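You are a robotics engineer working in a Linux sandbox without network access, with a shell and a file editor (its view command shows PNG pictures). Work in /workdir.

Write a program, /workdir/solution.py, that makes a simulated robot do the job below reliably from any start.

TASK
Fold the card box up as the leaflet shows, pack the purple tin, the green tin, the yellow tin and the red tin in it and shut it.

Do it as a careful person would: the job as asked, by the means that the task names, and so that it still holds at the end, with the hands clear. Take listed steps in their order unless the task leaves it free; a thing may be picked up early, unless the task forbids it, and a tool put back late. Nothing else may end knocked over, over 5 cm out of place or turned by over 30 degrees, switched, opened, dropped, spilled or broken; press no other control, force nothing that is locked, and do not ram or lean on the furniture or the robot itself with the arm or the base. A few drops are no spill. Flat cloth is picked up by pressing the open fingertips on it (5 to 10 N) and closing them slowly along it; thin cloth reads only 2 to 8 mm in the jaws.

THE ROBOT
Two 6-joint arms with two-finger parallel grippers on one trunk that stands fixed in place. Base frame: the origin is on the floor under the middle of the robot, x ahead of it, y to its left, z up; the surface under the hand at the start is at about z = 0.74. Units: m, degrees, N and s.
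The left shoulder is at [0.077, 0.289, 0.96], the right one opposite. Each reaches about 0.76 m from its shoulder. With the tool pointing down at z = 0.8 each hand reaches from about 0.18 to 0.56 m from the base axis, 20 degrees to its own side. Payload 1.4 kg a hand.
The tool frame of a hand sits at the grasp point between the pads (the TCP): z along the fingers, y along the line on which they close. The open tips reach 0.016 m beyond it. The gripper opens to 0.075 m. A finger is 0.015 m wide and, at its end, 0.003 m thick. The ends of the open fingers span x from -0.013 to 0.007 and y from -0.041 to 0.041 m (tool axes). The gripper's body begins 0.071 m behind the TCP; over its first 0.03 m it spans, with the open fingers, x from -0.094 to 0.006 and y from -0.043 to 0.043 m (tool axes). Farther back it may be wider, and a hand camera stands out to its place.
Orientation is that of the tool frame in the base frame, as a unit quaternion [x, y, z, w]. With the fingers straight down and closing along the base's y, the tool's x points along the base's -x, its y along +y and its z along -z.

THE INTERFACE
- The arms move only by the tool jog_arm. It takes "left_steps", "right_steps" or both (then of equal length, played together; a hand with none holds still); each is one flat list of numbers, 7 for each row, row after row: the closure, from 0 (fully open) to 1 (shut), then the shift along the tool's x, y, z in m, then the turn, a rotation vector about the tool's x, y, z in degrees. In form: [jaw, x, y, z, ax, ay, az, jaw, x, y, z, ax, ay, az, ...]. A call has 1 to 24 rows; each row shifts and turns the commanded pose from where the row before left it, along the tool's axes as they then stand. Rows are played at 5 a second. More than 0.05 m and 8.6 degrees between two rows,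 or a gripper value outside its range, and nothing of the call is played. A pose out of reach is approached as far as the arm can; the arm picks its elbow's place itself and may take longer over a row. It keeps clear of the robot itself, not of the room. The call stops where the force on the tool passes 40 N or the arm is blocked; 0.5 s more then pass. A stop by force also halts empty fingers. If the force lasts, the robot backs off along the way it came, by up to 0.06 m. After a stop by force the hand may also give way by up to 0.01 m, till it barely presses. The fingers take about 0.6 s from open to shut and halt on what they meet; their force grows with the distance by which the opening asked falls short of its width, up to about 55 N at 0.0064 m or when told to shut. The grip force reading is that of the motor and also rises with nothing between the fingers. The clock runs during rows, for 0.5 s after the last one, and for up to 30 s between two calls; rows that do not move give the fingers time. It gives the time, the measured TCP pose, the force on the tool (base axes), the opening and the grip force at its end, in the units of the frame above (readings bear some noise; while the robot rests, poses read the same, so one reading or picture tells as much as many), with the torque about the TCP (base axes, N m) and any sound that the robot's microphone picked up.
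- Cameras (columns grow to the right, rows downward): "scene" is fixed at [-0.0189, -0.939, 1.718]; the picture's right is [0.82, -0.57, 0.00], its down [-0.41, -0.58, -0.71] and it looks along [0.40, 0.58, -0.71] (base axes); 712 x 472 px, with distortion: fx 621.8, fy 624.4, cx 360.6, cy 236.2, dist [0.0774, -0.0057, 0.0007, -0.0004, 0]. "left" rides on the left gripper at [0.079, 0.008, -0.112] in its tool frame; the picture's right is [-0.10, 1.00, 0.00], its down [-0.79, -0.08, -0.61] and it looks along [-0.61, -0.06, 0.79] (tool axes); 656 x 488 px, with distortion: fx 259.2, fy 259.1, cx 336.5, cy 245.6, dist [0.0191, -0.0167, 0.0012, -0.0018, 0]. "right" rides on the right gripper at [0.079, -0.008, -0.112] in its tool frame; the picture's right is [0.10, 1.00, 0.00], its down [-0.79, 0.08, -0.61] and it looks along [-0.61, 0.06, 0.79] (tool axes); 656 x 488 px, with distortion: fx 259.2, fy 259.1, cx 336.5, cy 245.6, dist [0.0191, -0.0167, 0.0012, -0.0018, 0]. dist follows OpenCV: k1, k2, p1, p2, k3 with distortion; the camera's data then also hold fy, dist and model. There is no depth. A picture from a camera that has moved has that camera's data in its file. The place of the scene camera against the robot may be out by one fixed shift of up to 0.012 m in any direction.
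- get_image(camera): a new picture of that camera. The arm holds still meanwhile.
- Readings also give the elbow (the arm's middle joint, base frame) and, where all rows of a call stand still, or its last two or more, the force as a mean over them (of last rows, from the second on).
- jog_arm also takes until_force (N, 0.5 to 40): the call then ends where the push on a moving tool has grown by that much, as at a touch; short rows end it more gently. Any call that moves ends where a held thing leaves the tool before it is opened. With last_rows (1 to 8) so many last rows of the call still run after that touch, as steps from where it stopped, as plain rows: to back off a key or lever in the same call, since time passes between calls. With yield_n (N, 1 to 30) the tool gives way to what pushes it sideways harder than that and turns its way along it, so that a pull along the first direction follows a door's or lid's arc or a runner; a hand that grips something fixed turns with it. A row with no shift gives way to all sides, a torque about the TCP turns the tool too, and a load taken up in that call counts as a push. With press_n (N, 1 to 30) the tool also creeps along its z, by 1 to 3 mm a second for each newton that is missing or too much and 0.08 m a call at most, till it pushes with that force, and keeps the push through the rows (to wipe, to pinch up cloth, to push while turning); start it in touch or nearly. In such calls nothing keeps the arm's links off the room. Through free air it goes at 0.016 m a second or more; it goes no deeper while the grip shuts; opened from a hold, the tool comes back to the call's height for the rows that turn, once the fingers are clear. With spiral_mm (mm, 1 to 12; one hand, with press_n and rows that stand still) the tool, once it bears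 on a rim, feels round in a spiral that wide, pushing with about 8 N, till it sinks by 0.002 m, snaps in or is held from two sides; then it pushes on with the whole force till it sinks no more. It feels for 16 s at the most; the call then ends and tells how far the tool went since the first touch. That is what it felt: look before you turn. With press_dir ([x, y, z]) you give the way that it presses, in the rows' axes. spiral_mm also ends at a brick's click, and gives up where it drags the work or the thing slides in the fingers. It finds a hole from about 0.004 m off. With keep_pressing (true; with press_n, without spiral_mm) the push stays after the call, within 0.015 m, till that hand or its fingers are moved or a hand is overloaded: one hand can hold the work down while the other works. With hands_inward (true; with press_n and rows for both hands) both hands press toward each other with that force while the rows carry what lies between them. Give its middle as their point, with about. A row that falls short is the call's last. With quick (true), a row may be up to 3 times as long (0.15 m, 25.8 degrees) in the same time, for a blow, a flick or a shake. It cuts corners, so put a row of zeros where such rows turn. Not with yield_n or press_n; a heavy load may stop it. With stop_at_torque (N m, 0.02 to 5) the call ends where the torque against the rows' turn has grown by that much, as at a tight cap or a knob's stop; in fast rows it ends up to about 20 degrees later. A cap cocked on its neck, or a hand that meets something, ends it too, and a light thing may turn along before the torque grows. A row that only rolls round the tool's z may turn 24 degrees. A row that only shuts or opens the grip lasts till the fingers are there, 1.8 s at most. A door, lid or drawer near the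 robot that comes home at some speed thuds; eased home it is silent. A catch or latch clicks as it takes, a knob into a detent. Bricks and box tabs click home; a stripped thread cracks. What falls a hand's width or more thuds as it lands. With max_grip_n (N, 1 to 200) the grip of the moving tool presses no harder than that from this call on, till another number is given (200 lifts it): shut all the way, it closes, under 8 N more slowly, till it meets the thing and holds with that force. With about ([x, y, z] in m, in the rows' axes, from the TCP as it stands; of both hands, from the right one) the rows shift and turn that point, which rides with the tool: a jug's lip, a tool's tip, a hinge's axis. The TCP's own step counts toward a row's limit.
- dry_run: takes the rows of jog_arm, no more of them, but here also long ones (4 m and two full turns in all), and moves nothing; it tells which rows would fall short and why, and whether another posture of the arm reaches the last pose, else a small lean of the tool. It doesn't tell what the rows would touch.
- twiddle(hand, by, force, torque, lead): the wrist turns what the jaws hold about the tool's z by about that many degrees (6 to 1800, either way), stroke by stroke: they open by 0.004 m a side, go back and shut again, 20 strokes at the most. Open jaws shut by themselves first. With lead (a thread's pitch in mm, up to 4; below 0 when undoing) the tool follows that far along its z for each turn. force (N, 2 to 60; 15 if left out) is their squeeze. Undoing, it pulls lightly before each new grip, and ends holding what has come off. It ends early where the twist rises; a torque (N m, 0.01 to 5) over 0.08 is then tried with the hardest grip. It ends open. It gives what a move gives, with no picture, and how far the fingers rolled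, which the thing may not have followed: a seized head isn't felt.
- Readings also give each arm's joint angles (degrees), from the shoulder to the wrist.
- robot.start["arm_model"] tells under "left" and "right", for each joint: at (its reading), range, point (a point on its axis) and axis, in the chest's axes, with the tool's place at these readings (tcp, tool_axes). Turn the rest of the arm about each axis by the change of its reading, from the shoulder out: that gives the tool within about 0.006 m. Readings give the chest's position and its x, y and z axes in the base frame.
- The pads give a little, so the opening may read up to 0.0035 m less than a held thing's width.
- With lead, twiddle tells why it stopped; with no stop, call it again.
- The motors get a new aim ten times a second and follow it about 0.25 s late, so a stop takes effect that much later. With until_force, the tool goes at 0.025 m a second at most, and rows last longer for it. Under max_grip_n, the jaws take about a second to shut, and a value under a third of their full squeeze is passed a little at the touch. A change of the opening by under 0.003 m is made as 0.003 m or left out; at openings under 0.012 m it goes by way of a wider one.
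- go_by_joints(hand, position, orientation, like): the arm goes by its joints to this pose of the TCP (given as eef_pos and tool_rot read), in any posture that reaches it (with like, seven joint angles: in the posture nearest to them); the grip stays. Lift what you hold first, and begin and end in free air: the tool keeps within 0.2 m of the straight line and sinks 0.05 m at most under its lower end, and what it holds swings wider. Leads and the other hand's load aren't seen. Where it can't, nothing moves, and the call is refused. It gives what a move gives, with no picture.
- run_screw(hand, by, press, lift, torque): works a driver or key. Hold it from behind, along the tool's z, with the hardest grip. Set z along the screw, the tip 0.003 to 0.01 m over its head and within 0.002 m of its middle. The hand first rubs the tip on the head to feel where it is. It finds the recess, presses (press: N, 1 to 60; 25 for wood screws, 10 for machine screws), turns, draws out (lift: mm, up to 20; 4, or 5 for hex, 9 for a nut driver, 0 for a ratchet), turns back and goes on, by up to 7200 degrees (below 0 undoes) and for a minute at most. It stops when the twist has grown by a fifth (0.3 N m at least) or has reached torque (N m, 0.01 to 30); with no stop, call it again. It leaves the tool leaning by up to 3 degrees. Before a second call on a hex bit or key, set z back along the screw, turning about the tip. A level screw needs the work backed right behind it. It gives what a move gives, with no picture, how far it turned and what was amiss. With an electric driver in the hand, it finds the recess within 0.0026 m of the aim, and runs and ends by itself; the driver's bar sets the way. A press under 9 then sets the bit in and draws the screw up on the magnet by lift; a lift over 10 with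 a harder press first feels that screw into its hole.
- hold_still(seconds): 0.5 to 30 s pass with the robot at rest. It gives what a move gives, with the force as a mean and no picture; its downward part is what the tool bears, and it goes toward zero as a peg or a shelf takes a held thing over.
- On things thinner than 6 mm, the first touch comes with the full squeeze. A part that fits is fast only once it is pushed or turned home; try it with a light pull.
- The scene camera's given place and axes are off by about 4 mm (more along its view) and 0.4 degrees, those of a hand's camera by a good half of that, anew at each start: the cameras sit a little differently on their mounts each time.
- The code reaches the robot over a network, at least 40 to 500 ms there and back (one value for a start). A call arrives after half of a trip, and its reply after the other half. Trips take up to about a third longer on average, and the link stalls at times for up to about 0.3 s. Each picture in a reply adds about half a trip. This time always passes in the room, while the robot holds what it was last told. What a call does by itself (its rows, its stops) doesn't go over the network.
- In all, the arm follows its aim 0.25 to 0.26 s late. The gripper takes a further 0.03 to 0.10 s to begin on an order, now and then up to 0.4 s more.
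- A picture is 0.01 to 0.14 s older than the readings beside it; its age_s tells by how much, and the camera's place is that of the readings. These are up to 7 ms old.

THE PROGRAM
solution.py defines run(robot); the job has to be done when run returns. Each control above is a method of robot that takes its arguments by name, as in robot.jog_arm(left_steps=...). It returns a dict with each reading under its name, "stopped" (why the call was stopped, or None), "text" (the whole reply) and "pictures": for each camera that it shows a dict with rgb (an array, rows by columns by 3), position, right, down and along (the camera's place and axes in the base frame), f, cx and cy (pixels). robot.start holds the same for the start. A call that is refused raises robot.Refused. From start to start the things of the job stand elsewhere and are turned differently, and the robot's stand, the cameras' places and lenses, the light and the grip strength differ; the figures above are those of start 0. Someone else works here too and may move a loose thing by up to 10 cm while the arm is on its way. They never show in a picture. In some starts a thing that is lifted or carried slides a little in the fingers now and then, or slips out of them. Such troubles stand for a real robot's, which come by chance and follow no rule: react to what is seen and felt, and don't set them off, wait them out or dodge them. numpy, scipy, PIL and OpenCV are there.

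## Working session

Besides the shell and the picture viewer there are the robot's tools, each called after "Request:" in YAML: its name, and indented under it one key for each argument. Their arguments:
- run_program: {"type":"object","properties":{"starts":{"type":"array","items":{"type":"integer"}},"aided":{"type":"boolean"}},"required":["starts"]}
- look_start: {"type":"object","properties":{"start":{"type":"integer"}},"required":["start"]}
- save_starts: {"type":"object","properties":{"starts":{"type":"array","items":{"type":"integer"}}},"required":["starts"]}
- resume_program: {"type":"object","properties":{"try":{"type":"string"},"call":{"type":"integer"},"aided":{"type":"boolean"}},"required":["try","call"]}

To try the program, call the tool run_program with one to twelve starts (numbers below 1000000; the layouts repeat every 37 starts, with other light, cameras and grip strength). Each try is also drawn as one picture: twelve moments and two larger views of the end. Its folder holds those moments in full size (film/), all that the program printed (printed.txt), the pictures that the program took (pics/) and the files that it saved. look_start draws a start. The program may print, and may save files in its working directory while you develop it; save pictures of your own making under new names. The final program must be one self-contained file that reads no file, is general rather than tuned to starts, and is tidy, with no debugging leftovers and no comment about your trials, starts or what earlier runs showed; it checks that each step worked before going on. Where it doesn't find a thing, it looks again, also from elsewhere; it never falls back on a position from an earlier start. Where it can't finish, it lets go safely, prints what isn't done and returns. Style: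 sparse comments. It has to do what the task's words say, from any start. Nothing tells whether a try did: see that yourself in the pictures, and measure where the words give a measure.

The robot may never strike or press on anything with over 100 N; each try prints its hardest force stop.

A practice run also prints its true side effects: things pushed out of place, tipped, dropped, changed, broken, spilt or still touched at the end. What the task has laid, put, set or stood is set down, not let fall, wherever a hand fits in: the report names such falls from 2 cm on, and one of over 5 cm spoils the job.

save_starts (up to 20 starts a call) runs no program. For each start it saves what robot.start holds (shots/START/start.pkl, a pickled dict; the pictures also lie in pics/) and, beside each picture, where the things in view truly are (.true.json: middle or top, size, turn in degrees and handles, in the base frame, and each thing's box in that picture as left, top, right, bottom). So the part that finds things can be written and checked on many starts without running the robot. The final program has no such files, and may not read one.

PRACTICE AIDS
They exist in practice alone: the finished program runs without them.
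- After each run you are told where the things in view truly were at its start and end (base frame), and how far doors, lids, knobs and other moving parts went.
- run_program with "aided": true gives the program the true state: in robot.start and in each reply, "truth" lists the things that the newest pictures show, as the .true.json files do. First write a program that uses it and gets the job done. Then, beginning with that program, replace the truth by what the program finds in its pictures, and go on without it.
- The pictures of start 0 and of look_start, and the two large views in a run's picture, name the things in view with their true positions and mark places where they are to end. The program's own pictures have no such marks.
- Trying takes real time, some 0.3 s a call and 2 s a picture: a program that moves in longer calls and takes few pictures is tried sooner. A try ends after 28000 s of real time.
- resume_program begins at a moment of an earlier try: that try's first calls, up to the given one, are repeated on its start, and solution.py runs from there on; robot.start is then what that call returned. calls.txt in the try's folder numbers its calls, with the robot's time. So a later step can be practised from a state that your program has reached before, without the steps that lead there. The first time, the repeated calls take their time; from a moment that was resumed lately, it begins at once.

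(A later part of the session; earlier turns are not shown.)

```bash
cd /workdir; cat src/d_rig.py
```

```text
# Spread of what is calibrated: joint offsets, the camera's mount, the arm's foot.
CAL_SPREAD = np.r_[[3.5] * 6, [1.5] * 3, [0.23] * 3, [4] * 3, [0.57] * 3]
Step = namedtuple('Step', 'pose width force point', defaults=(None, np.zeros(3), TIP))


class Arm:
    """One arm's readings, and the model that turns them into true poses."""

    def __init__(self, hand, reply):
        self.hand, self.cal = hand, np.zeros(18)
        self.sag, self.way = np.zeros(6), np.zeros(6)
        self.read(reply)
        self.resync()
        self.gape, self.astray = GAPE, False
        self.lens = reply['pictures'][hand]
        self.mount = inv(self.command) @ camera_pose(self.lens)

    def read(self, reply):
        self.q = ik(self.hand, tool_pose(reply, self.hand))[0]
        self.force = -np.array(reply.get(self.hand + '_mean force', reply[self.hand + '_wrist_force']))
        self.width, self.posture = reply[self.hand + '_grip_width'] * 1000, reply[self.hand + '_joint angles']
        self.squeeze = reply[self.hand + '_gripper_force']  #d

    def resync(self):
        self.command, self.aim = fk(self.hand, self.q), self.q - self.sag

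    def foot(self, cal):
        return shoulder(self.hand) @ twist(cal[12:]) @ inv(shoulder(self.hand))

    def true(self, q, cal=None):
        cal = self.cal if cal is None else cal
        return self.foot(cal) @ fk(self.hand, q + cal[:6])

    def camera(self, q, cal=None):
        cal = self.cal if cal is None else cal
        return self.true(q, cal) @ self.mount @ twist(cal[6:12])

    def solve(self, T):
        q, slack = ik(self.hand, inv(self.foot(self.cal)) @ T)
        return q - self.cal[:6], slack

    def balls(self, q, width):
        return apply(self.foot(self.cal), balls(self.hand, q + self.cal[:6], width))

    @property
    def strain(self):
        return ik(self.hand, self.command)[0] - self.sag - self.q

    @property
    def links(self):
        """Joint angles with the flex that lies beyond the encoders."""
        return self.q - FLEX * (self.strain - np.clip(self.strain, -STICTION, STICTION))

    @property
    def pose(self):
        return self.true(self.links)

    @property
    def goal(self):
        return self.true(self.aim)

    def loaded(self, q, force, point):
        """The joint command under which the arm stands at q and exerts the force."""
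        return q + self.sag + (1 + FLEX) * (compliance(self.hand, q, point) @ np.asarray(force, float)[..., None])[..., 0]

    def rows(self, step):
        q = self.solve(step.pose)[0]
        self.way = np.clip(self.way + (q - self.aim) / (0.5 * STICTION), -1, 1)
        self.aim, self.gape = q, self.gape if step.width is None else float(np.clip(step.width, 0, GAPE))
        target = fk(self.hand, self.loaded(q, step.force, step.point) + 0.7 * self.way * STICTION)
        change = untwist(inv(self.command) @ target)
        rows = []
        for left in range(1 + int(max(norm(change[:3]) / 45, norm(change[3:]) / 8.4)), 0, -1):
            change = untwist(inv(self.command) @ target) / left
            self.command = self.command @ twist(change)
            rows.append([1 - self.gape / GAPE, *change[:3] / 1000, *change[3:]])
        return rows


def between(A, B, pace=25.0, point=TIP):
    """Poses that take a point of the tool along a straight line from A to B."""
    change = untwist(inv(A @ shift(*point)) @ B @ shift(*point))
    count = 1 + int(max(norm(change[:3]) / pace, norm(change[3:]) / 7))
    return [A @ shift(*point) @ twist(change * (i + 1) / count) @ shift(*-point) for i in range(count)]


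def reach(q):
    return np.minimum(np.minimum(q - LOWEST, HIGHEST - q).min(-1) / 8, (q[..., 2] - FORE_BEND - 12) / 10)


def off_trunk(hand, q, width):
    return (distance(BOARD, balls(hand, q, width)) - RADII - 7).min(-1) / 12


def apart(ours, theirs):
    """The room between each of our ways and each of theirs."""
    radii = [np.resize(RADII[BULKY], bulk.shape[2]) for bulk in (ours, theirs)]
    gaps = [[(cdist(a[k], theirs[:, k].reshape(-1, 3)) - radii[0][:, None]).min(0).reshape(len(theirs), -1) for k in (0, 1)] for a in ours]
    return ((np.array(gaps) - radii[1]).min((1, 3)) - 6) / 20


def rows_of(conditions, rows, count):
    return {key: value[rows] if np.ndim(value) > 1 and len(value) == count else value for key, value in conditions.items()}


def merit(score, cost):
    return np.minimum(score, 1) + 0.2 * score - cost - 10 * (score < 0.1)


def shortlist(score, cost, count):
    order = np.argsort(-merit(score, np.ravel(cost)))
    return order[score[order] > 0.05][:count]


class Rig:
    """Both arms, what stands around them, and moves that keep clear of it."""

    def __init__(self, robot):
        self.robot = robot
        self.arms = {hand: Arm(hand, robot.start) for hand in HANDS}
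        self.box, self.tins, self.fixtures = None, {}, dict(FIXTURES)
        self.heard, self.busy, self.laden, self.merits = '', {}, set(), []

    def call(self, name, **args):
        reply = getattr(self.robot, name)(**args)
        if 'left_eef_pos' in reply:
            for arm in self.arms.values():
                arm.read(reply)
        self.heard += ''.join(line for line in reply.get('text', '').splitlines() if line.startswith('heard'))
        return reply

    def play(self, hand, steps, **options):
        """Card that slides out of the jaws stops a call, too, but does no harm."""
        arm = self.arms[hand]
        rows = [(i, row) for i, step in enumerate(steps) for row in arm.rows(step)]
        for first in range(0, len(rows), 24):
            reply = self.call('jog_arm', **{hand + '_steps': [x for _, row in rows[first:first + 24] for x in row]}, **options)
            if reply['stopped'] or 'out of reach' in reply['text']:
                print('STOP', hand, reply['stopped'] or [l for l in reply['text'].split('\n') if 'out of reach' in l][0])  #d
                arm.resync()
                for each in self.arms.values():
                    each.astray = True
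                slid = re.search(r'row (\d+).*left the tool', reply['stopped'] or '')
                if slid and hand not in self.laden:
                    return self.play(hand, steps[rows[min(first + int(slid[1]), len(rows)) - 1][0]:], **options)
                raise Trouble(f'the {hand} arm was stopped')

    def move(self, hand, pose, width=None, force=np.zeros(3), point=TIP, pace=25.0, rest=1, **options):
        poses = between(self.arms[hand].goal, pose, pace, point)
        self.play(hand, [Step(T, width, force, point) for T in poses + [pose] * rest], **options)

    def rate(self, hand, poses, width, force=None, point=TIP, box=None, touch=()):
        """For each row of poses: 1 or more if all are in easy reach and well clear, below 0 if not possible."""
        arm = self.arms[hand]
        q, slack = arm.solve(poses)
        pushed = q if force is None else arm.loaded(q, force, point)
        score = np.minimum(np.minimum(reach(q), reach(pushed)), np.minimum(slack / 10, 1.5)).min(-1)
        live = score > 0
        if live.any():
            width = np.broadcast_to(width, slack.shape)[live]
            clear = self.clearance(arm.balls(q[live], width), (box or self.box).pick((live,)), touch)
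            score[live] = np.minimum(score[live], np.minimum(clear, off_trunk(hand, pushed[live], width)).min(-1))
        return score

    def clearance(self, centres, box, touch):
        need = np.minimum(0.2 * FROM_TIP, 20)
        solids = self.fixtures | {name: tin_solid(place) for name, place in self.tins.items()} | box.solids()
        score = np.full(centres.shape[:-2], 1.5)
        for name, solid in solids.items():
            gap = distance(solid, centres) - RADII
            if name in touch:
                gap = np.where(ON_FINGER, np.inf, gap / need)
            elif name == 'table':
                gap = np.where(FROM_TIP > 15, gap / need, np.inf)
            else:
                gap = gap / (need + 4)
            score = np.minimum(score, gap.min(-1))
        return score

    def bulk(self, hand, poses, width, force=None, point=TIP, **_):
        """For each row of poses, the arm's larger balls where they truly are and where the robot is told to put them."""
        arm = self.arms[hand]
        q = arm.solve(poses)[0]
        told = balls(hand, q if force is None else arm.loaded(q, force, point), width)
        return np.stack([arm.balls(q, width), told], 1)[..., BULKY, :].reshape(len(poses), 2, -1, 3)

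    def room(self, hand, bulk):
        other = self.arms[OTHER[hand]]
        told = balls(other.hand, ik(other.hand, other.command)[0], other.width)
        return apart(bulk, np.array([[other.balls(other.links, other.width), told]])[..., BULKY, :])[:, 0]

    def choose(self, hands, poses, width, cost, what, **conditions):
        """The best of these hands and its best row of poses."""
        scores = np.array([self.rate(hand, poses, width, **conditions) for hand in hands])
        merits = merit(scores, np.ravel(cost))
        best = np.unravel_index(np.argmax(merits), merits.shape)
        self.planned(what, scores[best], np.ravel(cost)[best[1]], hands[best[0]])  #d
        if scores[best] < 0.05:
            raise Unreachable('found no way to ' + what)
        self.merits.append(merits[best])
        return hands[best[0]], best[1]

    def go(self, hand, pose, width=None):
        """Goes through free air; the other hand makes way if it has to."""
        other, way = OTHER[hand], self.route(hand, pose, width)
        if other not in self.busy and (way is None or self.room(hand, self.bulk(hand, np.array([way]), GAPE))[0] < 2):
            self.park(other)
            way = self.route(hand, pose, width)
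        self.travel(hand, way, width)

    def park(self, hand):
        pose = shift(280, 330 * SIDE[hand], 960) @ DOWN
        if abs(untwist(inv(pose) @ self.arms[hand].goal)).max() > 15:
            self.travel(hand, self.route(hand, pose))

    def travel(self, hand, way, width=None):
        arm = self.arms[hand]
        if way is None:
            raise Trouble(f'found no way for the {hand} hand to move')
        self.play(hand, [Step(T, width) for T in way + way[-1:] * 2])
        if arm.astray or abs(arm.aim - arm.q).max() > 2:
            print('  astray', hand, arm.astray, (arm.aim - arm.q).round(1))  #d
            # Rows are relative, so after a stop the commanded pose is set anew.
            with suppress(self.robot.Refused):
                quaternion = Rotation.from_matrix(arm.command[:3, :3]).as_quat()
                self.call('go_by_joints', hand=hand, position=list(arm.command[:3, 3] / 1000), orientation=list(quaternion), like=list(arm.posture))
                self.play(hand, [Step(way[-1])] * 2)
                arm.astray = False
            print('  astray', hand, arm.astray, (arm.aim - arm.q).round(1))  #d
        arm.sag = np.clip(arm.sag + 0.5 * (arm.aim - arm.q), -0.8, 0.8)

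    def route(self, hand, pose, width=None):
        """The shortest clear way through raised, withdrawn and random poses, or None."""
        arm = self.arms[hand]
        width = max(arm.gape if width is None else width, arm.width)
        ends = np.array([arm.goal, pose])
        q = arm.solve(ends)[0]
        along_way, turned, x, y, z = np.random.default_rng(0).random((5, 70, 1))
        spots = arm.true(q[0] + (q[1] - q[0]) * np.clip(2 * turned[:, 0, None] - 0.5, 0, 1))
        spots[:, :3, 3] = ends[0, :3, 3] + (ends[1] - ends[0])[:3, 3] * along_way + np.c_[200 * x - 110, (260 * y - 40) * SIDE[hand], 170 * z]
        near = [shift(z=d) @ ends for d in (30, 70, 130)] + [ends @ shift(z=-d) for d in (30, 70)]
        nodes = np.vstack([q, arm.solve(np.concatenate(near + [spots]))[0]])

        def margins(q):
            true = arm.balls(q, width)
            room = self.room(hand, np.stack([true, balls(hand, q, width)], 1)[..., BULKY, :])
            return np.min([reach(q), self.clearance(true, self.box, ()), off_trunk(hand, q, width), room - 0.2], 0)

        def span(a, b):
            return norm((a - b) * [7, 7, 6, 3, 3, 2], axis=-1)

        scores = margins(nodes)
        wanted = np.minimum(scores[:2], 0.8) - 0.1
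        nodes = nodes[(scores > 0.5) | (np.arange(len(nodes)) < 2) | ((np.arange(len(nodes)) < 12) & (scores > wanted.min()))]
        cost, worst = span(nodes[:, None], nodes) + 40, {}
        for _ in range(80):
            before = dijkstra(cost, indices=1, return_predecessors=True)[1]
            path = [0]
            while path[-1] != 1:
                path.append(before[path[-1]])
            legs = [tuple(sorted(leg)) for leg in zip(path, path[1:])]
            if all(leg in worst for leg in legs):
                break
            for a, b in set(legs) - set(worst):
                q = np.linspace(nodes[a], nodes[b], 3 + int(span(nodes[a], nodes[b]) / 18))
                need = np.minimum(0.8, (wanted + span(q[:, None], nodes[:2]) / 150).min(1))
                lack = np.maximum(need - margins(q), 0)
                worst[a, b] = lack.max()
                cost[a, b] = cost[b, a] = cost[a, b] + 3000 * lack.max() ** 2 + 100 * lack.sum()
        lack = max(worst.get(leg, 9) for leg in legs)
        if lack > 0.2: print('  route', hand, 'lack %.2f' % lack, wanted.round(2))  #d
        if lack > 0.6:
            return None
        way = []
        for a, b in zip(nodes[path], nodes[path[1:]]):
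            way += list(arm.true(np.linspace(a, b, 1 + len(between(arm.true(a), arm.true(b), 35)))[1:]))
        return way

    def land(self, hand, pose, point=TIP):
        """Lowers the hand till it touches; tells how much higher than in the pose that was."""
        arm = self.arms[hand]
        self.move(hand, shift(z=7) @ pose, pace=7, rest=2)
        free = arm.force[2]
        for height in (3.5, 1.5, -0.5, -2.5, -5, -8, -12):
            self.move(hand, shift(z=height) @ pose, rest=2)
            if arm.force[2] < free - 3.5:
                print('  land', hand, height, 'F %.1f -> %.1f' % (free, arm.force[2]), (apply(arm.pose, point) - apply(pose, point)).round(1))  #d
                return apply(arm.pose, point)[2] - apply(pose, point)[2]
        raise Trouble(f'the {hand} hand felt nothing under it')

    def follow(self, hand, steps):
        """Plays the steps two at a time, pushing harder or less as the soft wrist lags or leads."""
        arm, bias = self.arms[hand], np.zeros(3)
        for k in range(0, len(steps), 2):
            part = [step._replace(force=step.force + bias) for step in steps[k:k + 2]]
            self.play(hand, part + part[-1:])
            lag = apply(part[-1].pose, part[-1].point) - apply(arm.pose, part[-1].point)
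            bias = np.clip(bias + 0.15 * lag, -5, 5)
            self.trace(hand, k, part[-1], lag)  #d
            if norm(lag) > 20:
                raise Trouble(f'the {hand} hand is held up')

    def withdraw(self):
        """Takes both hands off whatever they touch."""
        for hand in sorted(HANDS, key=lambda hand: self.busy.get(hand) == 'holds'):
            arm = self.arms[hand]
            self.busy.pop(hand, None)
            with suppress(Trouble):
                self.play(hand, [Step(arm.pose, arm.width + 12)] * 3, max_grip_n=200)
                ways = shift(0, np.array([0, 0, 0, 0, 15]) * SIDE[hand], np.array([40, 40, 20, 0, 25])) @ arm.pose @ shift(z=np.array([-20, 0, -30, -45, 0]))
                score = np.minimum(self.rate(hand, ways[:, None], arm.gape), self.room(hand, self.bulk(hand, ways[:, None], arm.gape)))
                self.move(hand, ways[np.argmax(np.minimum(score, 0.5))], pace=12)
```

```bash
cd /workdir; cat src/e_eyes.py
```

```text
# The way, in the tool's axes, in which the camera has a clear view past the fingers.
GAZE = np.array([-0.235, 0, 0.972])
RAW_CAMERA, CAMERA, PLACE = [10] * 3 + [2.5] * 3, [2] * 3 + [0.5] * 3, [5, 5, 2]
Sighting = namedtuple('Sighting', 'hand q box weight place lens')


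class Lookout(Rig):
    """Finds the things, calibrates the arms on the flat blank and keeps track of the box."""

    def __init__(self, robot):
        super().__init__(robot)
        self.sightings, self.places, self.top = [], [], None

    def view(self, hand, q=None, lens=None):
        arm, other = self.arms[hand], self.arms[OTHER[hand]]
        q = arm.links if q is None else q
        return View(lens or arm.lens, arm.camera(q), np.vstack([arm.balls(q, arm.width), other.balls(other.links, other.width)]), self.top)

    def picture(self, hand):
        return self.view(hand, lens=self.call('get_image', camera=hand)['pictures'][hand])

    def sights(self, hand, targets, distances):
        """Joint angles in easy reach at which the hand's camera has one of the targets in plain view."""
        arm = self.arms[hand]
        index, roll, tilt, toward, far = (a[:, 0] for a in grid(range(len(targets)), range(-180, 180, 30), [12, 30, 45], range(0, 360, 45), distances))
        poses = placed(shift(*np.array(targets)[index].T) @ ori(roll, tilt, toward), arm.mount[:3, 3] + far[:, None] * GAZE)
        score = self.rate(hand, poses[:, None], GAPE)
        return arm.solve(poses[(score > 0.9) & (apply(poses, TIP)[:, 2] > TABLE + 45)])[0]

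    def find_blank(self):
        guess = shift(390, -100, TABLE)
        for attempt in range(4):
            views = {hand: self.picture(hand) for hand in HANDS}
            places = [locate([view], box_shape(Box(guess), view), guess, (200, 260, 45), (15, 5))[0] for view in views.values()]
            fits = [fit_box(view, Box(place), RAW_CAMERA + [0] * 3, {}) for view, place in zip(views.values(), places)]
            best = np.argmax([fit.matched.sum() * sound(fit, 1) if fit else 0 for fit in fits])
            if sound(fits[best], 85):
                self.box, self.places = Box(places[best]), [places[best]]
                for hand in (HANDS[best], HANDS[1 - best]):
                    self.calibrate(hand, views[hand].lens)
                return
            for hand, arm in self.arms.items():
                self.move(hand, shift(z=20) @ arm.goal @ rz(20 * (-1) ** attempt * (attempt + 1) * SIDE[hand]))
        raise Trouble('found no flat box')

    def survey(self):
        """Looks at the blank in postures as unlike as may be."""
        x, y = self.box.pose[:2, 3]
        self.fixtures.update(leaflet=leaflet_solid(shift(x + 130, y, TABLE)), wall=wall_solid(min(y - 350, -450)))
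        for hand in ('right', 'left'):
            arm, taken = self.arms[hand], len(self.sightings)
            targets = apply(self.box.pose, [(0, y + 70 * SIDE[hand], 0) for y in (-70, 30)])
            options = self.sights(hand, targets, [230, 310])
            tried, scale = [arm.q], np.array([2, 2, 2, 1, 1, 0.6])
            while len(self.sightings) < taken + 7 and len(tried) < 12 and len(options):
                i = np.argmax(cdist(options * scale, tried * scale).min(1))
                q, options = options[i], np.delete(options, i, 0)
                view = self.view(hand, q)
                if view.outline(self.box, view.pose).seen.sum() > 90:
                    tried.append(q)
                    self.go(hand, arm.true(q))
                    self.calibrate(hand, self.picture(hand).lens)
            if len(self.sightings) < taken + 4:
                raise Trouble(f'the {hand} camera lost the flat box')

    def look_around(self):
        """Finds the leaflet, the table's edges and the tins."""
        x, y = self.box.pose[:2, 3]
        views = [View(s.lens, self.arms[s.hand].camera(s.q), self.arms[s.hand].balls(s.q, GAPE)) for s in self.sightings]
        for hand in HANDS:
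            self.park(hand)
        scene = self.call('get_image', camera='scene')['pictures']['scene']
        wide = views + [View(scene, camera_pose(scene), np.vstack([arm.balls(arm.q, arm.width) for arm in self.arms.values()]))]
        foot = self.seek('leaflet', wide, leaflet_shape(), shift(x + 200, y, TABLE), (120, 180, 12), (10, 3))
        # The table reaches at least as far as the blank.
        blank = apply(self.box.pose, RIM)
        edges = []
        for heading, least in ((180, x - 130), (-90, blank[:, 1].min() + 20), (90, blank[:, 1].max() + 40)):
            axis = heading % 180 // 90
            guess = shift(*((least, y) if axis == 0 else (x, least)), TABLE) @ rz(heading) @ shift(80)
            pose, score = locate(wide, edge_shape(150 if axis else 280), guess, (130 * (1 - axis), 130 * axis, 0))
            print('  edge', heading, pose[:2, 3].round(), '%.2f' % score)  #d
            edges.append(pose[axis, 3] if score > 0.15 else least)
        self.top = np.array([edges[:2], (foot[0, 3], edges[2])])
        self.fixtures.update(leaflet=leaflet_solid(foot), wall=wall_solid(edges[1] - 20))
        views += self.glance(np.array([foot[0, 3] - 130, edges[2] - 70, TABLE]))
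        for colour in HUES:
            self.find_tin(colour, views)

    def calibrate(self, hand, lens):
        arm = self.arms[hand]
        view = self.view(hand, lens=lens)
        fit = fit_box(view, self.box, RAW_CAMERA + [0] * 3, {})
        if not sound(fit, 70):
            place = locate([view], box_shape(self.box, view), self.box.pose, (130, 130, 30))[0]
            fit = fit_box(view, Box(place), RAW_CAMERA + [0] * 3, {})
            if not sound(fit, 70):
                return
            if norm((place - self.box.pose)[:2, 3]) > 25:
                self.box = Box(place)
                self.places.append(place)
        weight = np.linalg.cholesky(inv(fit.covariance[:6, :6] + np.diag([1.0] * 3 + [0.17 ** 2] * 3))).T
        self.sightings.append(Sighting(hand, arm.q.copy(), inv(fit.camera) @ fit.box.pose, weight, len(self.places) - 1, lens))

        def unpack(z):
            return dict(zip(HANDS, z[:36].reshape(2, 18))), np.array(self.places) @ shift(z[36::3], z[37::3]) @ rz(z[38::3])

        def residual(z):
            cal, places = unpack(z)
            misses = [s.weight @ untwist(s.box @ inv(places[s.place]) @ self.arms[s.hand].camera(s.q, cal[s.hand])) for s in self.sightings]
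            return np.concatenate([z[:36] / np.tile(CAL_SPREAD, 2)] + misses)

        guess = np.concatenate([self.arms[h].cal for h in HANDS] + [np.zeros(3 * len(self.places))])
        z = least_squares(residual, guess, loss='soft_l1', f_scale=2.0, x_scale=np.r_[CAL_SPREAD, CAL_SPREAD, [5, 5, 1] * len(self.places)], max_nfev=8).x
        print('  cal', hand, fit.matched.sum(), fit.seen.sum(), untwist(inv(view.pose) @ fit.camera).round(1), 'rms %.2f' % residual(z)[36:].std())  #d
        cal, places = unpack(z)
        self.box.pose, self.places = places[-1], list(places)
        for arm in self.arms.values():
            arm.cal = cal[arm.hand]

    def glance(self, target):
        """A picture of a place from as steep above as may be, if there is one to be had."""
        hand = 'left' if target[1] > -80 else 'right'
        arm, options = self.arms[hand], self.sights(hand, [target], [260, 330])
        if len(options) == 0:
            return []
        steepness = -unit(target - arm.camera(options)[:, :3, 3])[:, 2]
        self.go(hand, arm.true(options[np.argmax(steepness - norm(options - arm.q, axis=1) / 1000)]), GAPE)
        return [self.picture(hand)]

    def seek(self, what, views, shape, guess, spans, steps=(10, 3)):
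        """Finds a thing in the pictures at hand, or else in new ones from elsewhere."""
        views = list(views)
        for attempt in range(5):
            pose, score = locate(views, shape, guess, spans, steps) if views else (guess, 0)
            print('  seek', what, pose[:2, 3].round(), '%.2f' % score)  #d
            if score > 0.15 or attempt == 4:
                break
            views += self.glance(guess[:3, 3] + np.r_[spans[:2], 0] * [(0, 0.7, 0), (-0.3, 0, 0), (0, -0.6, 0), (0.4, 0.6, 0)][attempt])
        if score <= 0.15:
            raise Trouble('found no ' + what)
        return pose

    def find_tin(self, colour, views=()):
        self.tins.pop(colour, None)
        spans = np.r_[(self.top[1] - self.top[0]) / 2 + [30, 60], 0]
        self.tins[colour] = self.seek(colour + ' tin', views, tin_shape(colour), shift(*self.top.mean(0) + [30, 0], TABLE), spans, (7, 3))[:3, 3]

    def on_table(self, points, margin):
        return ((points[..., :2] > self.top[0] + margin) & (points[..., :2] < self.top[1] + [99, -margin])).all(-1)

    def doubts(self, loose=()):
        bent = [name for name, angle in self.box.angles.items() if angle or ('ear' in name and self.box.angles[PANELS[name].parent] > 40)]
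        return {name: 3 for name in bent} | {name: 6 for name in loose}

    def accept(self, fit):
        self.box = Box(fit.box.pose, {name: max(float(angle), -30 if 'ear' in name else 0) for name, angle in fit.box.angles.items()})

    def look(self, hand):
        """Looks at the box from where the hand is about to work. Gives the move that sets planned poses right."""
        view = self.picture(hand)
        fit = fit_box(view, self.box, CAMERA + PLACE, self.doubts())
        self.record('look', hand, view, fit)  #d
        if not sound(fit, 15):
            if fit and fit.matched.sum() < 0.3 * fit.seen.sum() > 12:
                raise Trouble('the box is not where it was')
            return np.eye(4)
        error = view.pose @ inv(fit.camera) @ fit.box.pose @ inv(self.box.pose)
        tip = apply(self.arms[hand].pose, TIP) - [0, 0, 25]
        self.box.pose = fit.box.pose
        return placed(shift(*apply(error, tip)) @ rz(yaw_of(error)), tip)

    def vantage(self, names, tried):
        """The hand and posture from which these creases and the box's place would be measured best."""
        wanted = moved_by(names) if names else moved_by(['base'])
        target = rim_points(panel_poses(self.box, np.eye(4)))[0][wanted].mean(0)
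        target += 0.25 * (self.box.pose[:3, 3] - target)
        doubts, rated = self.doubts(names) | {name: 30 for name in names}, []
        spread = np.r_[CAMERA, PLACE, list(doubts.values())]
        for hand, arm in self.arms.items():
            options = self.sights(hand, [target], [210, 280])
            for q in np.random.default_rng(len(tried)).permutation(options)[:22]:
                view = self.view(hand, q)
                outline = view.outline(self.box, view.pose)
                J = slopes(view, self.box, view.pose, list(doubts), np.zeros(len(spread)), outline)
                weight = np.where(outline.on_table, 0.3, np.where(CUT & (outline.cut > 1.5), 0.2, 0.02))[outline.seen]
                left = np.sqrt(np.diag(inv(J.T @ (J * weight[:, None]) + np.diag(spread ** -2.0))))
                cost = sum(left[9 + list(doubts).index(name)] for name in names) / max(len(names), 1) + left[6:9].sum() / 3
                cost += 20 / (1 + np.sum(outline.seen & wanted & CUT)) + 200 / (1 + outline.seen.sum()) + norm(q - arm.q) / 250
                rated.append((cost + 5 * sum(norm(view.pose[:3, 3] - eye) < 100 for eye in tried), hand, q))
        if not rated:
            raise Trouble('found no place to look from')
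        return min(rated, key=lambda option: option[0])[1:]

    def inspect(self, *scans):
        """Measures the box's place and some creases. Each scan gives rows of angles that these might have."""
        names, tried = [name for angles in scans for name in angles], []
        for _ in range(4):
            hand, q = self.vantage(names, tried)
            self.go(hand, self.arms[hand].true(q))
            view = self.picture(hand)
            tried.append(view.pose[:3, 3])
            fit = self.measure(view, scans)
            self.record('inspect', hand, view, fit, scans)  #d
            if sound(fit, 30) and all(sound(fit, 6, moved_by(angles), 0.62) for angles in scans):
                return self.accept(fit)
        raise Trouble('could not make out the box')

    def measure(self, view, scans):
        names = [name for angles in scans for name in angles]
        steady = {name: doubt for name, doubt in self.doubts().items() if name not in names}
        fit = fit_box(view, self.box, CAMERA + PLACE, steady, names)
        if not sound(fit, 20):
            place = locate([view], box_shape(self.box, view), self.box.pose, (130, 130, 30))[0]
            fit = fit_box(view, Box(place, self.box.angles), CAMERA + PLACE, steady, names)
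            if not sound(fit, 20):
                return None
        box = fit.box
        for i, angles in enumerate(scans):
            box = box.but(scan(view, box, fit.camera, angles, [name for later in scans[i + 1:] for name in later]))
        return fit_box(view, box, CAMERA + PLACE, self.doubts(names))
```

```bash
cd /workdir; sed -n 1,260p src/f_acts.py
```

```text
def toe(R):
    """The lowest point of the shut fingertips, in the tool's frame."""
    return np.stack(np.broadcast_arrays(-0.5 + 7.5 * np.clip(-R[..., 2, 0] / 0.09, -1, 1), 0, 16), -1)


def table_of(rows, stage):
    """The columns of a table, read between its rows."""
    return [np.interp(stage, np.arange(len(rows)), column) for column in np.transpose(rows)]


Task = namedtuple('Task', 'hand poses cost conditions')
HOLD_GAPE = 50.0
FLAT_PANELS = ('base', 'front', 'top', 'inner', 'back', 'lid')
ROLL = ('front', 'top', 'inner', 'near front ear', 'far front ear')
LATCHED = dict(zip(ROLL + ('near side', 'far side'), (90, 93, 87, 90, 90, 90, 90)))
# The front wall's three angles; then the tool's tilt, its opening, the fingertip's overlap and its push inward and up.
ROLLING = np.array([(0, 2, 8, 35, 0, 12, 0, -1), (0, 2, 8, 35, 0, 12, 2, -1), (1, 6, 17, 35, 0, 24, 5, -1), (15, 12, 28, 35, 0, 22, 3, 0),
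                    (42, 14, 29, 35, 30, 13, 2, 0.5), (72, 12, 24, 38, 50, 9, 2, -1), (88, 16, 28, 38, 60, 8, 2.5, -2),
                    (87, 26, 54, 34, 60, 9, 0.5, -4), (85, 26, 88, 24, 48, 14, -1, -4), (88, 32, 114, 10, 30, 14, -1, -3),
                    (90, 45, 120, 2, 16, 16, 0, -2), (90, 58, 118, 0, 15, 10, 0, 0)], float)
# The back wall's and the lid's angles; the fingertip's place along the lid, its distance from it and its push; the tool's tilt.
SHUTTING = np.array([(0, 0, 205, 42, 0, 38), (0, 0, 160, 34, 0, 38), (50, 3, 135, 12, 0.5, 38), (68, 6, 115, 2, 1, 38), (84, 10, 95, 1, 1.5, 38),
                     (90, 28, 80, 1, 2.5, 38), (90, 47, 72, 0, 3, 34), (90, 69, 70, 0, 3.5, 25), (90, 81, 70, 0, 11, 20), (90, 93, 70, 0, 11, 10)], float)


class Hands(Lookout):
    """The single folds and moves. Each is planned for the box as it now lies, yields, and is carried out when resumed."""

    def ground(self, name):
        """As the crease's frame, but on the underside of the card."""
        return self.box.crease(name) @ shift(z=-CARD / 2)

    def holds(self, hand, xs, ys, push, box=None):
        """Ways to press on the blank with both fingertips."""
        x, y, roll, tilt = grid(xs, ys, np.arange(-180, 180, 30), [-55, -45, -35, -25, -12, 0, 12, 25, 35, 45, 55])
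        R = self.box.pose @ shift(x, y, CARD) @ rz(roll) @ ry(tilt) @ DOWN
        conditions = dict(width=HOLD_GAPE, force=np.array([0, 0, -push]), point=toe(R), touch=FLAT_PANELS, box=box)
        return Task(hand, placed(R, toe(R)), abs(tilt) / 150 + 20 * ~self.on_table(R[..., :3, 3], 25), conditions)

    def pair(self, work, hold, what, lever=None):
        """The best way for one hand to work while the other holds."""
        scores = [self.rate(task.hand, task.poses, **task.conditions) for task in (work, hold)]
        a, b = shortlist(scores[0], work.cost, 240 // work.poses.shape[1]), shortlist(scores[1], hold.cost, 600)
        if len(a) == 0 or len(b) == 0:
            raise Unreachable(f'found no way for the {(hold if len(a) else work).hand} hand to {what}')
        gap = apart(*(self.bulk(task.hand, task.poses[rows], **rows_of(task.conditions, rows, len(task.poses))) for task, rows in ((work, a), (hold, b))))
        score = np.minimum(gap, np.minimum.outer(scores[0][a], scores[1][b]))
        cost = work.cost[a] + hold.cost[b].T + (lever(a, b) if lever else 0)
        i, j = np.unravel_index(np.argmax(merit(score, cost)), score.shape)
        self.planned(what, score[i, j], cost[i, j], 'work %.2f hold %.2f gap %.2f' % (scores[0][a[i]], scores[1][b[j]], gap[i, j]))  #d
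        if score[i, j] < 0.05:
            raise Unreachable(f'found no room for both hands to {what}')
        self.merits.append(merit(score, cost)[i, j])
        return a[i], hold.poses[b[j], 0]

    def approach(self, hand, pose, width):
        self.go(hand, pose, width)
        self.busy[hand] = 'works'
        return self.look(hand)

    def hold(self, hand, pose, push, side=np.zeros(3), height=25):
        arm, point = self.arms[hand], toe(pose)
        self.go(hand, shift(z=height) @ pose, HOLD_GAPE)
        self.land(hand, pose, point)
        self.busy[hand] = 'holds'
        pose = shift(*(apply(arm.pose, point) - apply(pose, point))) @ pose
        force = np.array([0, 0, -0.7 * push])
        for share in (0, 1):
            self.play(hand, [Step(pose, None, force + share * side, point)] * 3)
            force[2] -= np.clip(push + arm.force[2], -10, 10)
        print('  hold', hand, apply(inv(self.box.pose) @ arm.pose, point).round(), 'tilt %.0f' % np.degrees(np.arccos(-pose[2, 2])), arm.force.round())  #d

    def let_go(self, hand, rise=30):
        arm = self.arms[hand]
        self.busy.pop(hand, None)
        self.play(hand, [Step(arm.goal)] + [Step(T) for T in between(arm.goal, shift(z=rise) @ arm.goal)])

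    def pry(self, name, length, touch, spots, leans):
        """Starts a flat flap off the table: one fingertip presses behind the crease, the other pad turns the edge up."""
        G = self.ground(name)
        v, facing, cant, most = grid(spots, [-1, 1], [-25, -12, 0, 12, 25], leans)
        lean = np.linspace(0, 1, 3) * (most + 3) - 3
        R = G @ shift(length - 69, v, CARD) @ ry(-lean) @ rx(cant) @ rz(90 * facing) @ DOWN
        heel = toe(R[:, :1]) + facing[..., None] * [0, 40, 0]
        cost = abs(cant) / 60 + (max(leans) - most) / 30 + abs(v) / 500 + 20 * ~self.on_table((G @ shift(length, v))[..., :3, 3], 16)
        hand, i = self.choose(HANDS, placed(R, heel), GAPE, cost, 'start the ' + name, touch=touch, force=along(G, -np.array([0, 5, 5]), 0, -28), point=heel)
        arm, v, facing, cant, most, corner = self.arms[hand], v[i, 0], facing[i, 0], cant[i, 0], most[i, 0], heel[i, 0] * [1, 0, 1]
        yield
        self.park(OTHER[hand])
        print('  v', v, 'facing', facing, 'cant', cant, 'most', most)  #d

        def inner(width):
            return corner + [0, facing * (width / 2 + 2.5), 0]

        def at(u, z, lean, point):
            return placed(G @ shift(u, v, z) @ ry(-lean) @ rx(cant) @ rz(90 * facing) @ DOWN, point)

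        def bear(leans, width, gape, **options):
            self.play(hand, [Step(at(u, CARD, lean, inner(width)), gape, along(G, *force), inner(width)) for lean in leans], **options)

        outer = corner - [0, facing * GAPE / 2, 0]
        G = self.approach(hand, at(length + 8, 30, -3.5, outer), GAPE) @ G
        G = shift(z=self.land(hand, at(length + 8, 0, -3.5, outer), outer)) @ G
        u, v = apply(inv(G) @ arm.pose, inner(GAPE))[:2]
        force = np.array([0, 0, -20.0])
        for _ in range(2):
            bear([-2.8] * 3, GAPE, GAPE)
            force[2] -= np.clip(31 + arm.force[2], -10, 10)
        # Each new limit makes the jaws take up their slack.
        widths = []  #d
        for n, lean in enumerate((-2.8, -2, -1.2)):
            bear([lean] * 5, min(length - u, GAPE), 0, max_grip_n=11 + n % 2)
            widths.append(arm.width)  #d
            if arm.width < length - u + 1:
                break
        for n, lean in enumerate(np.arange(2, most + 1, 5)):
            force[0] = -np.clip(lean + 1, 0, 5)
            force[2] -= 0.5 * np.clip(31 + arm.force[2], -6, 6)
            bear([lean - 3.3, lean - 1.6, lean, lean], arm.width, 0, max_grip_n=9.5 + n % 2 * 0.5)
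            widths.append(arm.width)  #d
            if arm.width < 35:
                break
        print('  u %.1f' % u, np.round(widths), self.state('scene'))  #d
        u, t = apply(inv(G) @ arm.pose, inner(arm.width))[0], np.linspace(0, 1, 9)[1:]
        easing = zip(lean * (1 - t) + 8 * t, np.interp(t, (0, 0.5), (arm.width, GAPE)), 0.7 * force * np.c_[(1 - t) ** 2, 0 * t, 1 - t * t])
        steps = [Step(at(u, CARD, lean, inner(width)), width, along(G, *push), inner(width)) for lean, width, push in easing]
        self.play(hand, steps + [Step(at(u, 30, 8, inner(GAPE)))] * 2, max_grip_n=200)

    def sweep(self, name, most):
        """The right hand sweeps a started flap over while the left one pins the panel that it hangs on."""
        hand, length, parent, G = 'right', LENGTHS[name], PANELS[name].parent, self.ground(name)
        rest, high, s = self.box.angles[name], 0.6 * length, np.sign(PANELS[name].hinge[0])

        def face(angle, r=length):
            return np.array([r * cos(angle) + 1.5 * sin(angle), 1.5 + r * sin(angle) - 1.5 * cos(angle)])

        # The fingertip's distance from the crease and its height; its push inward and down.
        low = np.clip(face(rest)[1] - 16, 2, high)
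        under = face(rest)[1] - low
        way = [(face(rest)[0] + 12, low, 0, 0)] + [(face(rest)[0] + 1, low, push, 0) for push in (1, 3, 4.5)]
        way += [(*(face(a) + [2, -under]), 5, 0) for a in np.arange(rest + 6, 75, 6) if face(a)[1] - under < high]
        way += [(u, high, 5, 0) for u in np.arange(way[-1][0] - 7, -0.05 * length, -7)]
        way += [(*face(a, min(0.74 * length, high / sin(a))), 5.5 * sin(a), -6 * cos(a)) for a in np.linspace(106, most, 2 + int((most - 106) / 10))]
        way = np.array(way)
        back = [(u, z, 0.4 * push, 0) for u, z, push, _ in way[:3:-1] if u < 8] + [(15, high + 3, 0, 0), (25, 45, 0, 0), (25, 70, 0, 0)]
        spots = s * np.array([-50, -30, -10]) if parent == 'base' else s * np.array([-25, -5, 15, 30]) if s else [-30, 0, 30]
        v, facing, lean, cant, wide = grid(spots, [-1, 1], [-15, -8, -3, 3, 10], [-35, -20, -10, 0, 10, 20, 35], [0, 1])
        R = ry(-lean) @ rx(cant) @ rz(90 * facing) @ DOWN

        def steps(rows, i=slice(None)):
            u, z, push, down = np.transpose(rows)
            gape = wide[i] * np.interp(u, (-30, 0, 35), (14, 35, GAPE))
            nose = toe(G @ R[i]) + (facing[i] * np.where(wide[i], -gape / 2, 3))[..., None] * [0, 1, 0]
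            return placed(G @ shift(u, v[i], z) @ R[i], nose), gape, along(G, -push, 0, -down), nose

        poses, gape, force, nose = steps(way[[0, 3, np.argmin(abs(way[:, 0] - 8)), -1]])
        conditions = dict(width=gape, force=force, point=nose, touch=family(name) + (parent,), box=self.box.but({name: np.array([rest, rest, 80, most])}))
        cost = (cant / 40) ** 2 + (lean + 15) / 60 - 0.15 * wide + 9 * wide * (low - GAPE * sin(lean) < 6)
        if parent == 'base':
            hold = self.holds(OTHER[hand], s * np.array([-30, -10, 10]), [-10, 15, 40, 60], 25)
        else:
            hold = self.holds(OTHER[hand], [-25, 0, 25], [-200, -180, -160], 25)
        spot = apply(inv(G) @ hold.poses[:, 0], TIP)
        i, pose = self.pair(Task(hand, poses, cost, conditions), hold, 'fold the ' + name, lambda a, b: abs(v[a] - spot[b, 1]) / 200 - spot[b, 0] / 400)
        yield
        print('  v', v[i], 'facing', facing[i], 'lean', lean[i], 'cant', cant[i], 'wide', wide[i])  #d
        G = self.approach(hand, shift(z=35) @ poses[i, 0], gape[i, 0]) @ G
        self.hold(OTHER[hand], pose, 25, along(G, 2, 0, 0))
        there, home = ([Step(*step) for step in zip(*steps(rows, i))] for rows in (way, back))
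        self.play(hand, [Step(shift(z=z) @ there[0].pose) for z in (16, 6)] + there[:5])
        self.follow(hand, there[5:] + there[-1:] * 2)
        print('  over', self.state('scene'))  #d
        self.play(hand, home)
        self.let_go(OTHER[hand])

    def fold_ear(self, name, most):
        """One finger sweeps the ear round while the other stays outside the side; the jaws then close on both."""
        side, front = PANELS[name].parent, 'front' in name
        hand, rest = 'left' if front else 'right', self.box.angles[name]
        box = self.box.but({side: max(self.box.angles[side], 85)})
        E = box.crease(name)
        inward = -np.sign(E[2, 1])
        H = E @ rx(90 * inward)
        angles = np.r_[rest - 24, rest - 12, np.linspace(rest, most, 17)]
        x = 42 * cos(angles) + 1.5 * sin(angles)
        y = 42 * sin(angles) - 1.5 * cos(angles) - np.interp(angles, (70, 100), (5, 0))
        gape = np.maximum(y + np.interp(angles, (118, 142), (25, 2.5)), 14)
        tilt, swing, cant = grid([30, 36, 42, 50], [-24, -12, 0, 12, 24], [-10, 0, 10])
        point = np.stack(np.broadcast_arrays(-8, -inward * gape / 2, 16), -1)
        poses = placed(H @ shift(x, inward * y, 0) @ rz(swing * np.interp(angles, (60, 130), (1, 0.3))) @ rx(cant) @ ori(180, tilt, 180), point)
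        push = np.interp(angles, (rest - 12, rest + 10, max(100, rest + 11), 140), (0, 0.8, 0.8, 0))
        force = along(H, -push * sin(angles), inward * push * cos(angles), 0)
        key = np.arange(0, len(angles), 3)
        conditions = dict(width=gape[key], force=force[key], point=point[key], touch=(name, side), box=box.but({name: np.maximum(angles[key], rest)}))
        cost = abs(tilt - 44) / 30 + abs(swing) / 60 + abs(cant) / 30
        hold = self.holds(OTHER[hand], [-30, 0, 30], [-30, -65, -112] if front else [20, 50], 20)
        i, pose = self.pair(Task(hand, poses[:, key], cost, conditions), hold, 'fold the ' + name)
        yield
        print('  tilt', tilt[i], 'swing', swing[i], 'cant', cant[i])  #d
        fix = self.approach(hand, shift(z=45) @ poses[i, 0], gape[0])
        steps = [Step(*step) for step in zip(fix @ poses[i], gape, force, point)]
        self.hold(OTHER[hand], pose, 20)
        self.play(hand, [Step(shift(z=20) @ steps[0].pose), steps[0]])
        self.follow(hand, steps + steps[-1:])
        print('  over', self.state(hand))  #d
        back = [step._replace(force=np.zeros(3)) for step, angle in zip(steps, angles) if angle > 70][::-1]
        self.play(hand, back + [Step(shift(z=z) @ back[-1].pose) for z in (0, 20, 45)])
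        self.let_go(OTHER[hand])

    def roll_front(self):
        """One finger rolls the front wall up and over the ears, then the other backs it from outside."""
        hand, G = 'left', self.ground('front')
        stage = np.arange(0.75, len(ROLLING) - 0.9, 0.25)
        *angles, tilt, gape, overlap, push, lift = table_of(ROLLING, stage)
        angles = [np.maximum(a, self.box.angles[name]) for name, a in zip(ROLL, angles)]
        edge = apply(inv(G) @ self.box.but(dict(zip(ROLL, angles))).panel('inner'), [0, 194.5, 0])
        heading = np.maximum(sum(angles), 102 - tilt)
        u = edge[:, 0] - overlap * cos(heading) + np.interp(heading, (150, 200), (3, 0)) + 12 * (stage < 1)
        z = np.maximum(edge[:, 2] - overlap * sin(heading), 0.5)
        low = z[0] < 12
        z[:2] = 0.5 if low else z[:2]
        v, facing, first, last = grid([-35, -15, 15, 35], [-1, 1], [-25, -12, 0, 12, 25], [-45, -34, -22, 0, 22, 34, 45])
        R = G @ shift(u, v, z) @ ry(tilt) @ rx(first + (last - first) * np.clip((stage - 9.5) / 1.5, 0, 1)) @ rz(90 * facing) @ DOWN
        point = (facing * gape / 2)[..., None] * [0, 1, 0] + TIP + (toe(R) - TIP) * (z < 15)[:, None]
        poses, force = placed(R, point), along(G, -push, 0, lift)
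        key = np.arange(1, len(stage), 4)
        box = self.box.but({name: a[key] for name, a in zip(ROLL, angles)})
        roll = Task(hand, poses[:, key], abs(first) / 60 + abs(last) / 250 + abs(v) / 250,
                    dict(width=gape[key], force=force[key], point=point[:, key], box=box, touch=ROLL + ('base',)))
        cost = roll.cost + np.clip(1 - self.rate(hand, roll.poses, **roll.conditions), 0, None)[:, None] * 2
        i, press = self.pair(Task(hand, poses[:, -1:], cost, dict(width=15, touch=ROLL + ('base',))), self.ridge(), 'press the tabs home')
        same = (v == v[i]) & (facing == facing[i]) & (last == last[i])
        i, pose = self.pair(roll._replace(cost=roll.cost + 99 * ~same), self.holds('right', [-20, 0, 20], [-65, -50, -35], 25), 'fold the front wall')
        yield
        print('  v', v[i], 'facing', facing[i], 'cant', first[i], last[i])  #d
        before = self.box.pose
        poses = self.approach(hand, shift(z=30) @ poses[i, 0], 0) @ poses[i]
        self.hold('right', pose, 25)
        if low:
            poses = shift(z=self.land(hand, poses[0], point[i, 0])) @ poses
        steps = [Step(*step) for step in zip(poses, gape, force, point[i])]
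        self.follow(hand, steps)
        self.play(hand, [steps[-1]._replace(width=0)] * 5, max_grip_n=14)
        print('  rolled w %.1f' % self.arms[hand].width, self.state('right'))  #d
        if not 4 < self.arms[hand].width < 20:
            raise Trouble('the front wall is not between the fingers')
        loose, self.heard = self.box.angles, ''
        self.box.angles = loose | LATCHED | dict(top=60, inner=120)
        try:
            self.let_go('right')
            self.latch(self.box.pose @ inv(before) @ press)
        finally:
            self.box.angles = loose | (LATCHED if 'click' in self.heard else dict(front=45, top=30, inner=60))

    def ridge(self):
        """Ways to press on the front wall's top."""
        v, facing, swing, tilt, cant = grid([-55, -40, -25, 25, 40, 55], [-1, 1], [-40, -20, 0, 20, 40], [-25, -12, 0], np.arange(-45, 46, 15))
        R = self.ground('front') @ shift(-5, v, np.array([58, 85])) @ ry(tilt) @ rx(cant) @ rz(90 + 90 * facing + swing) @ DOWN
```

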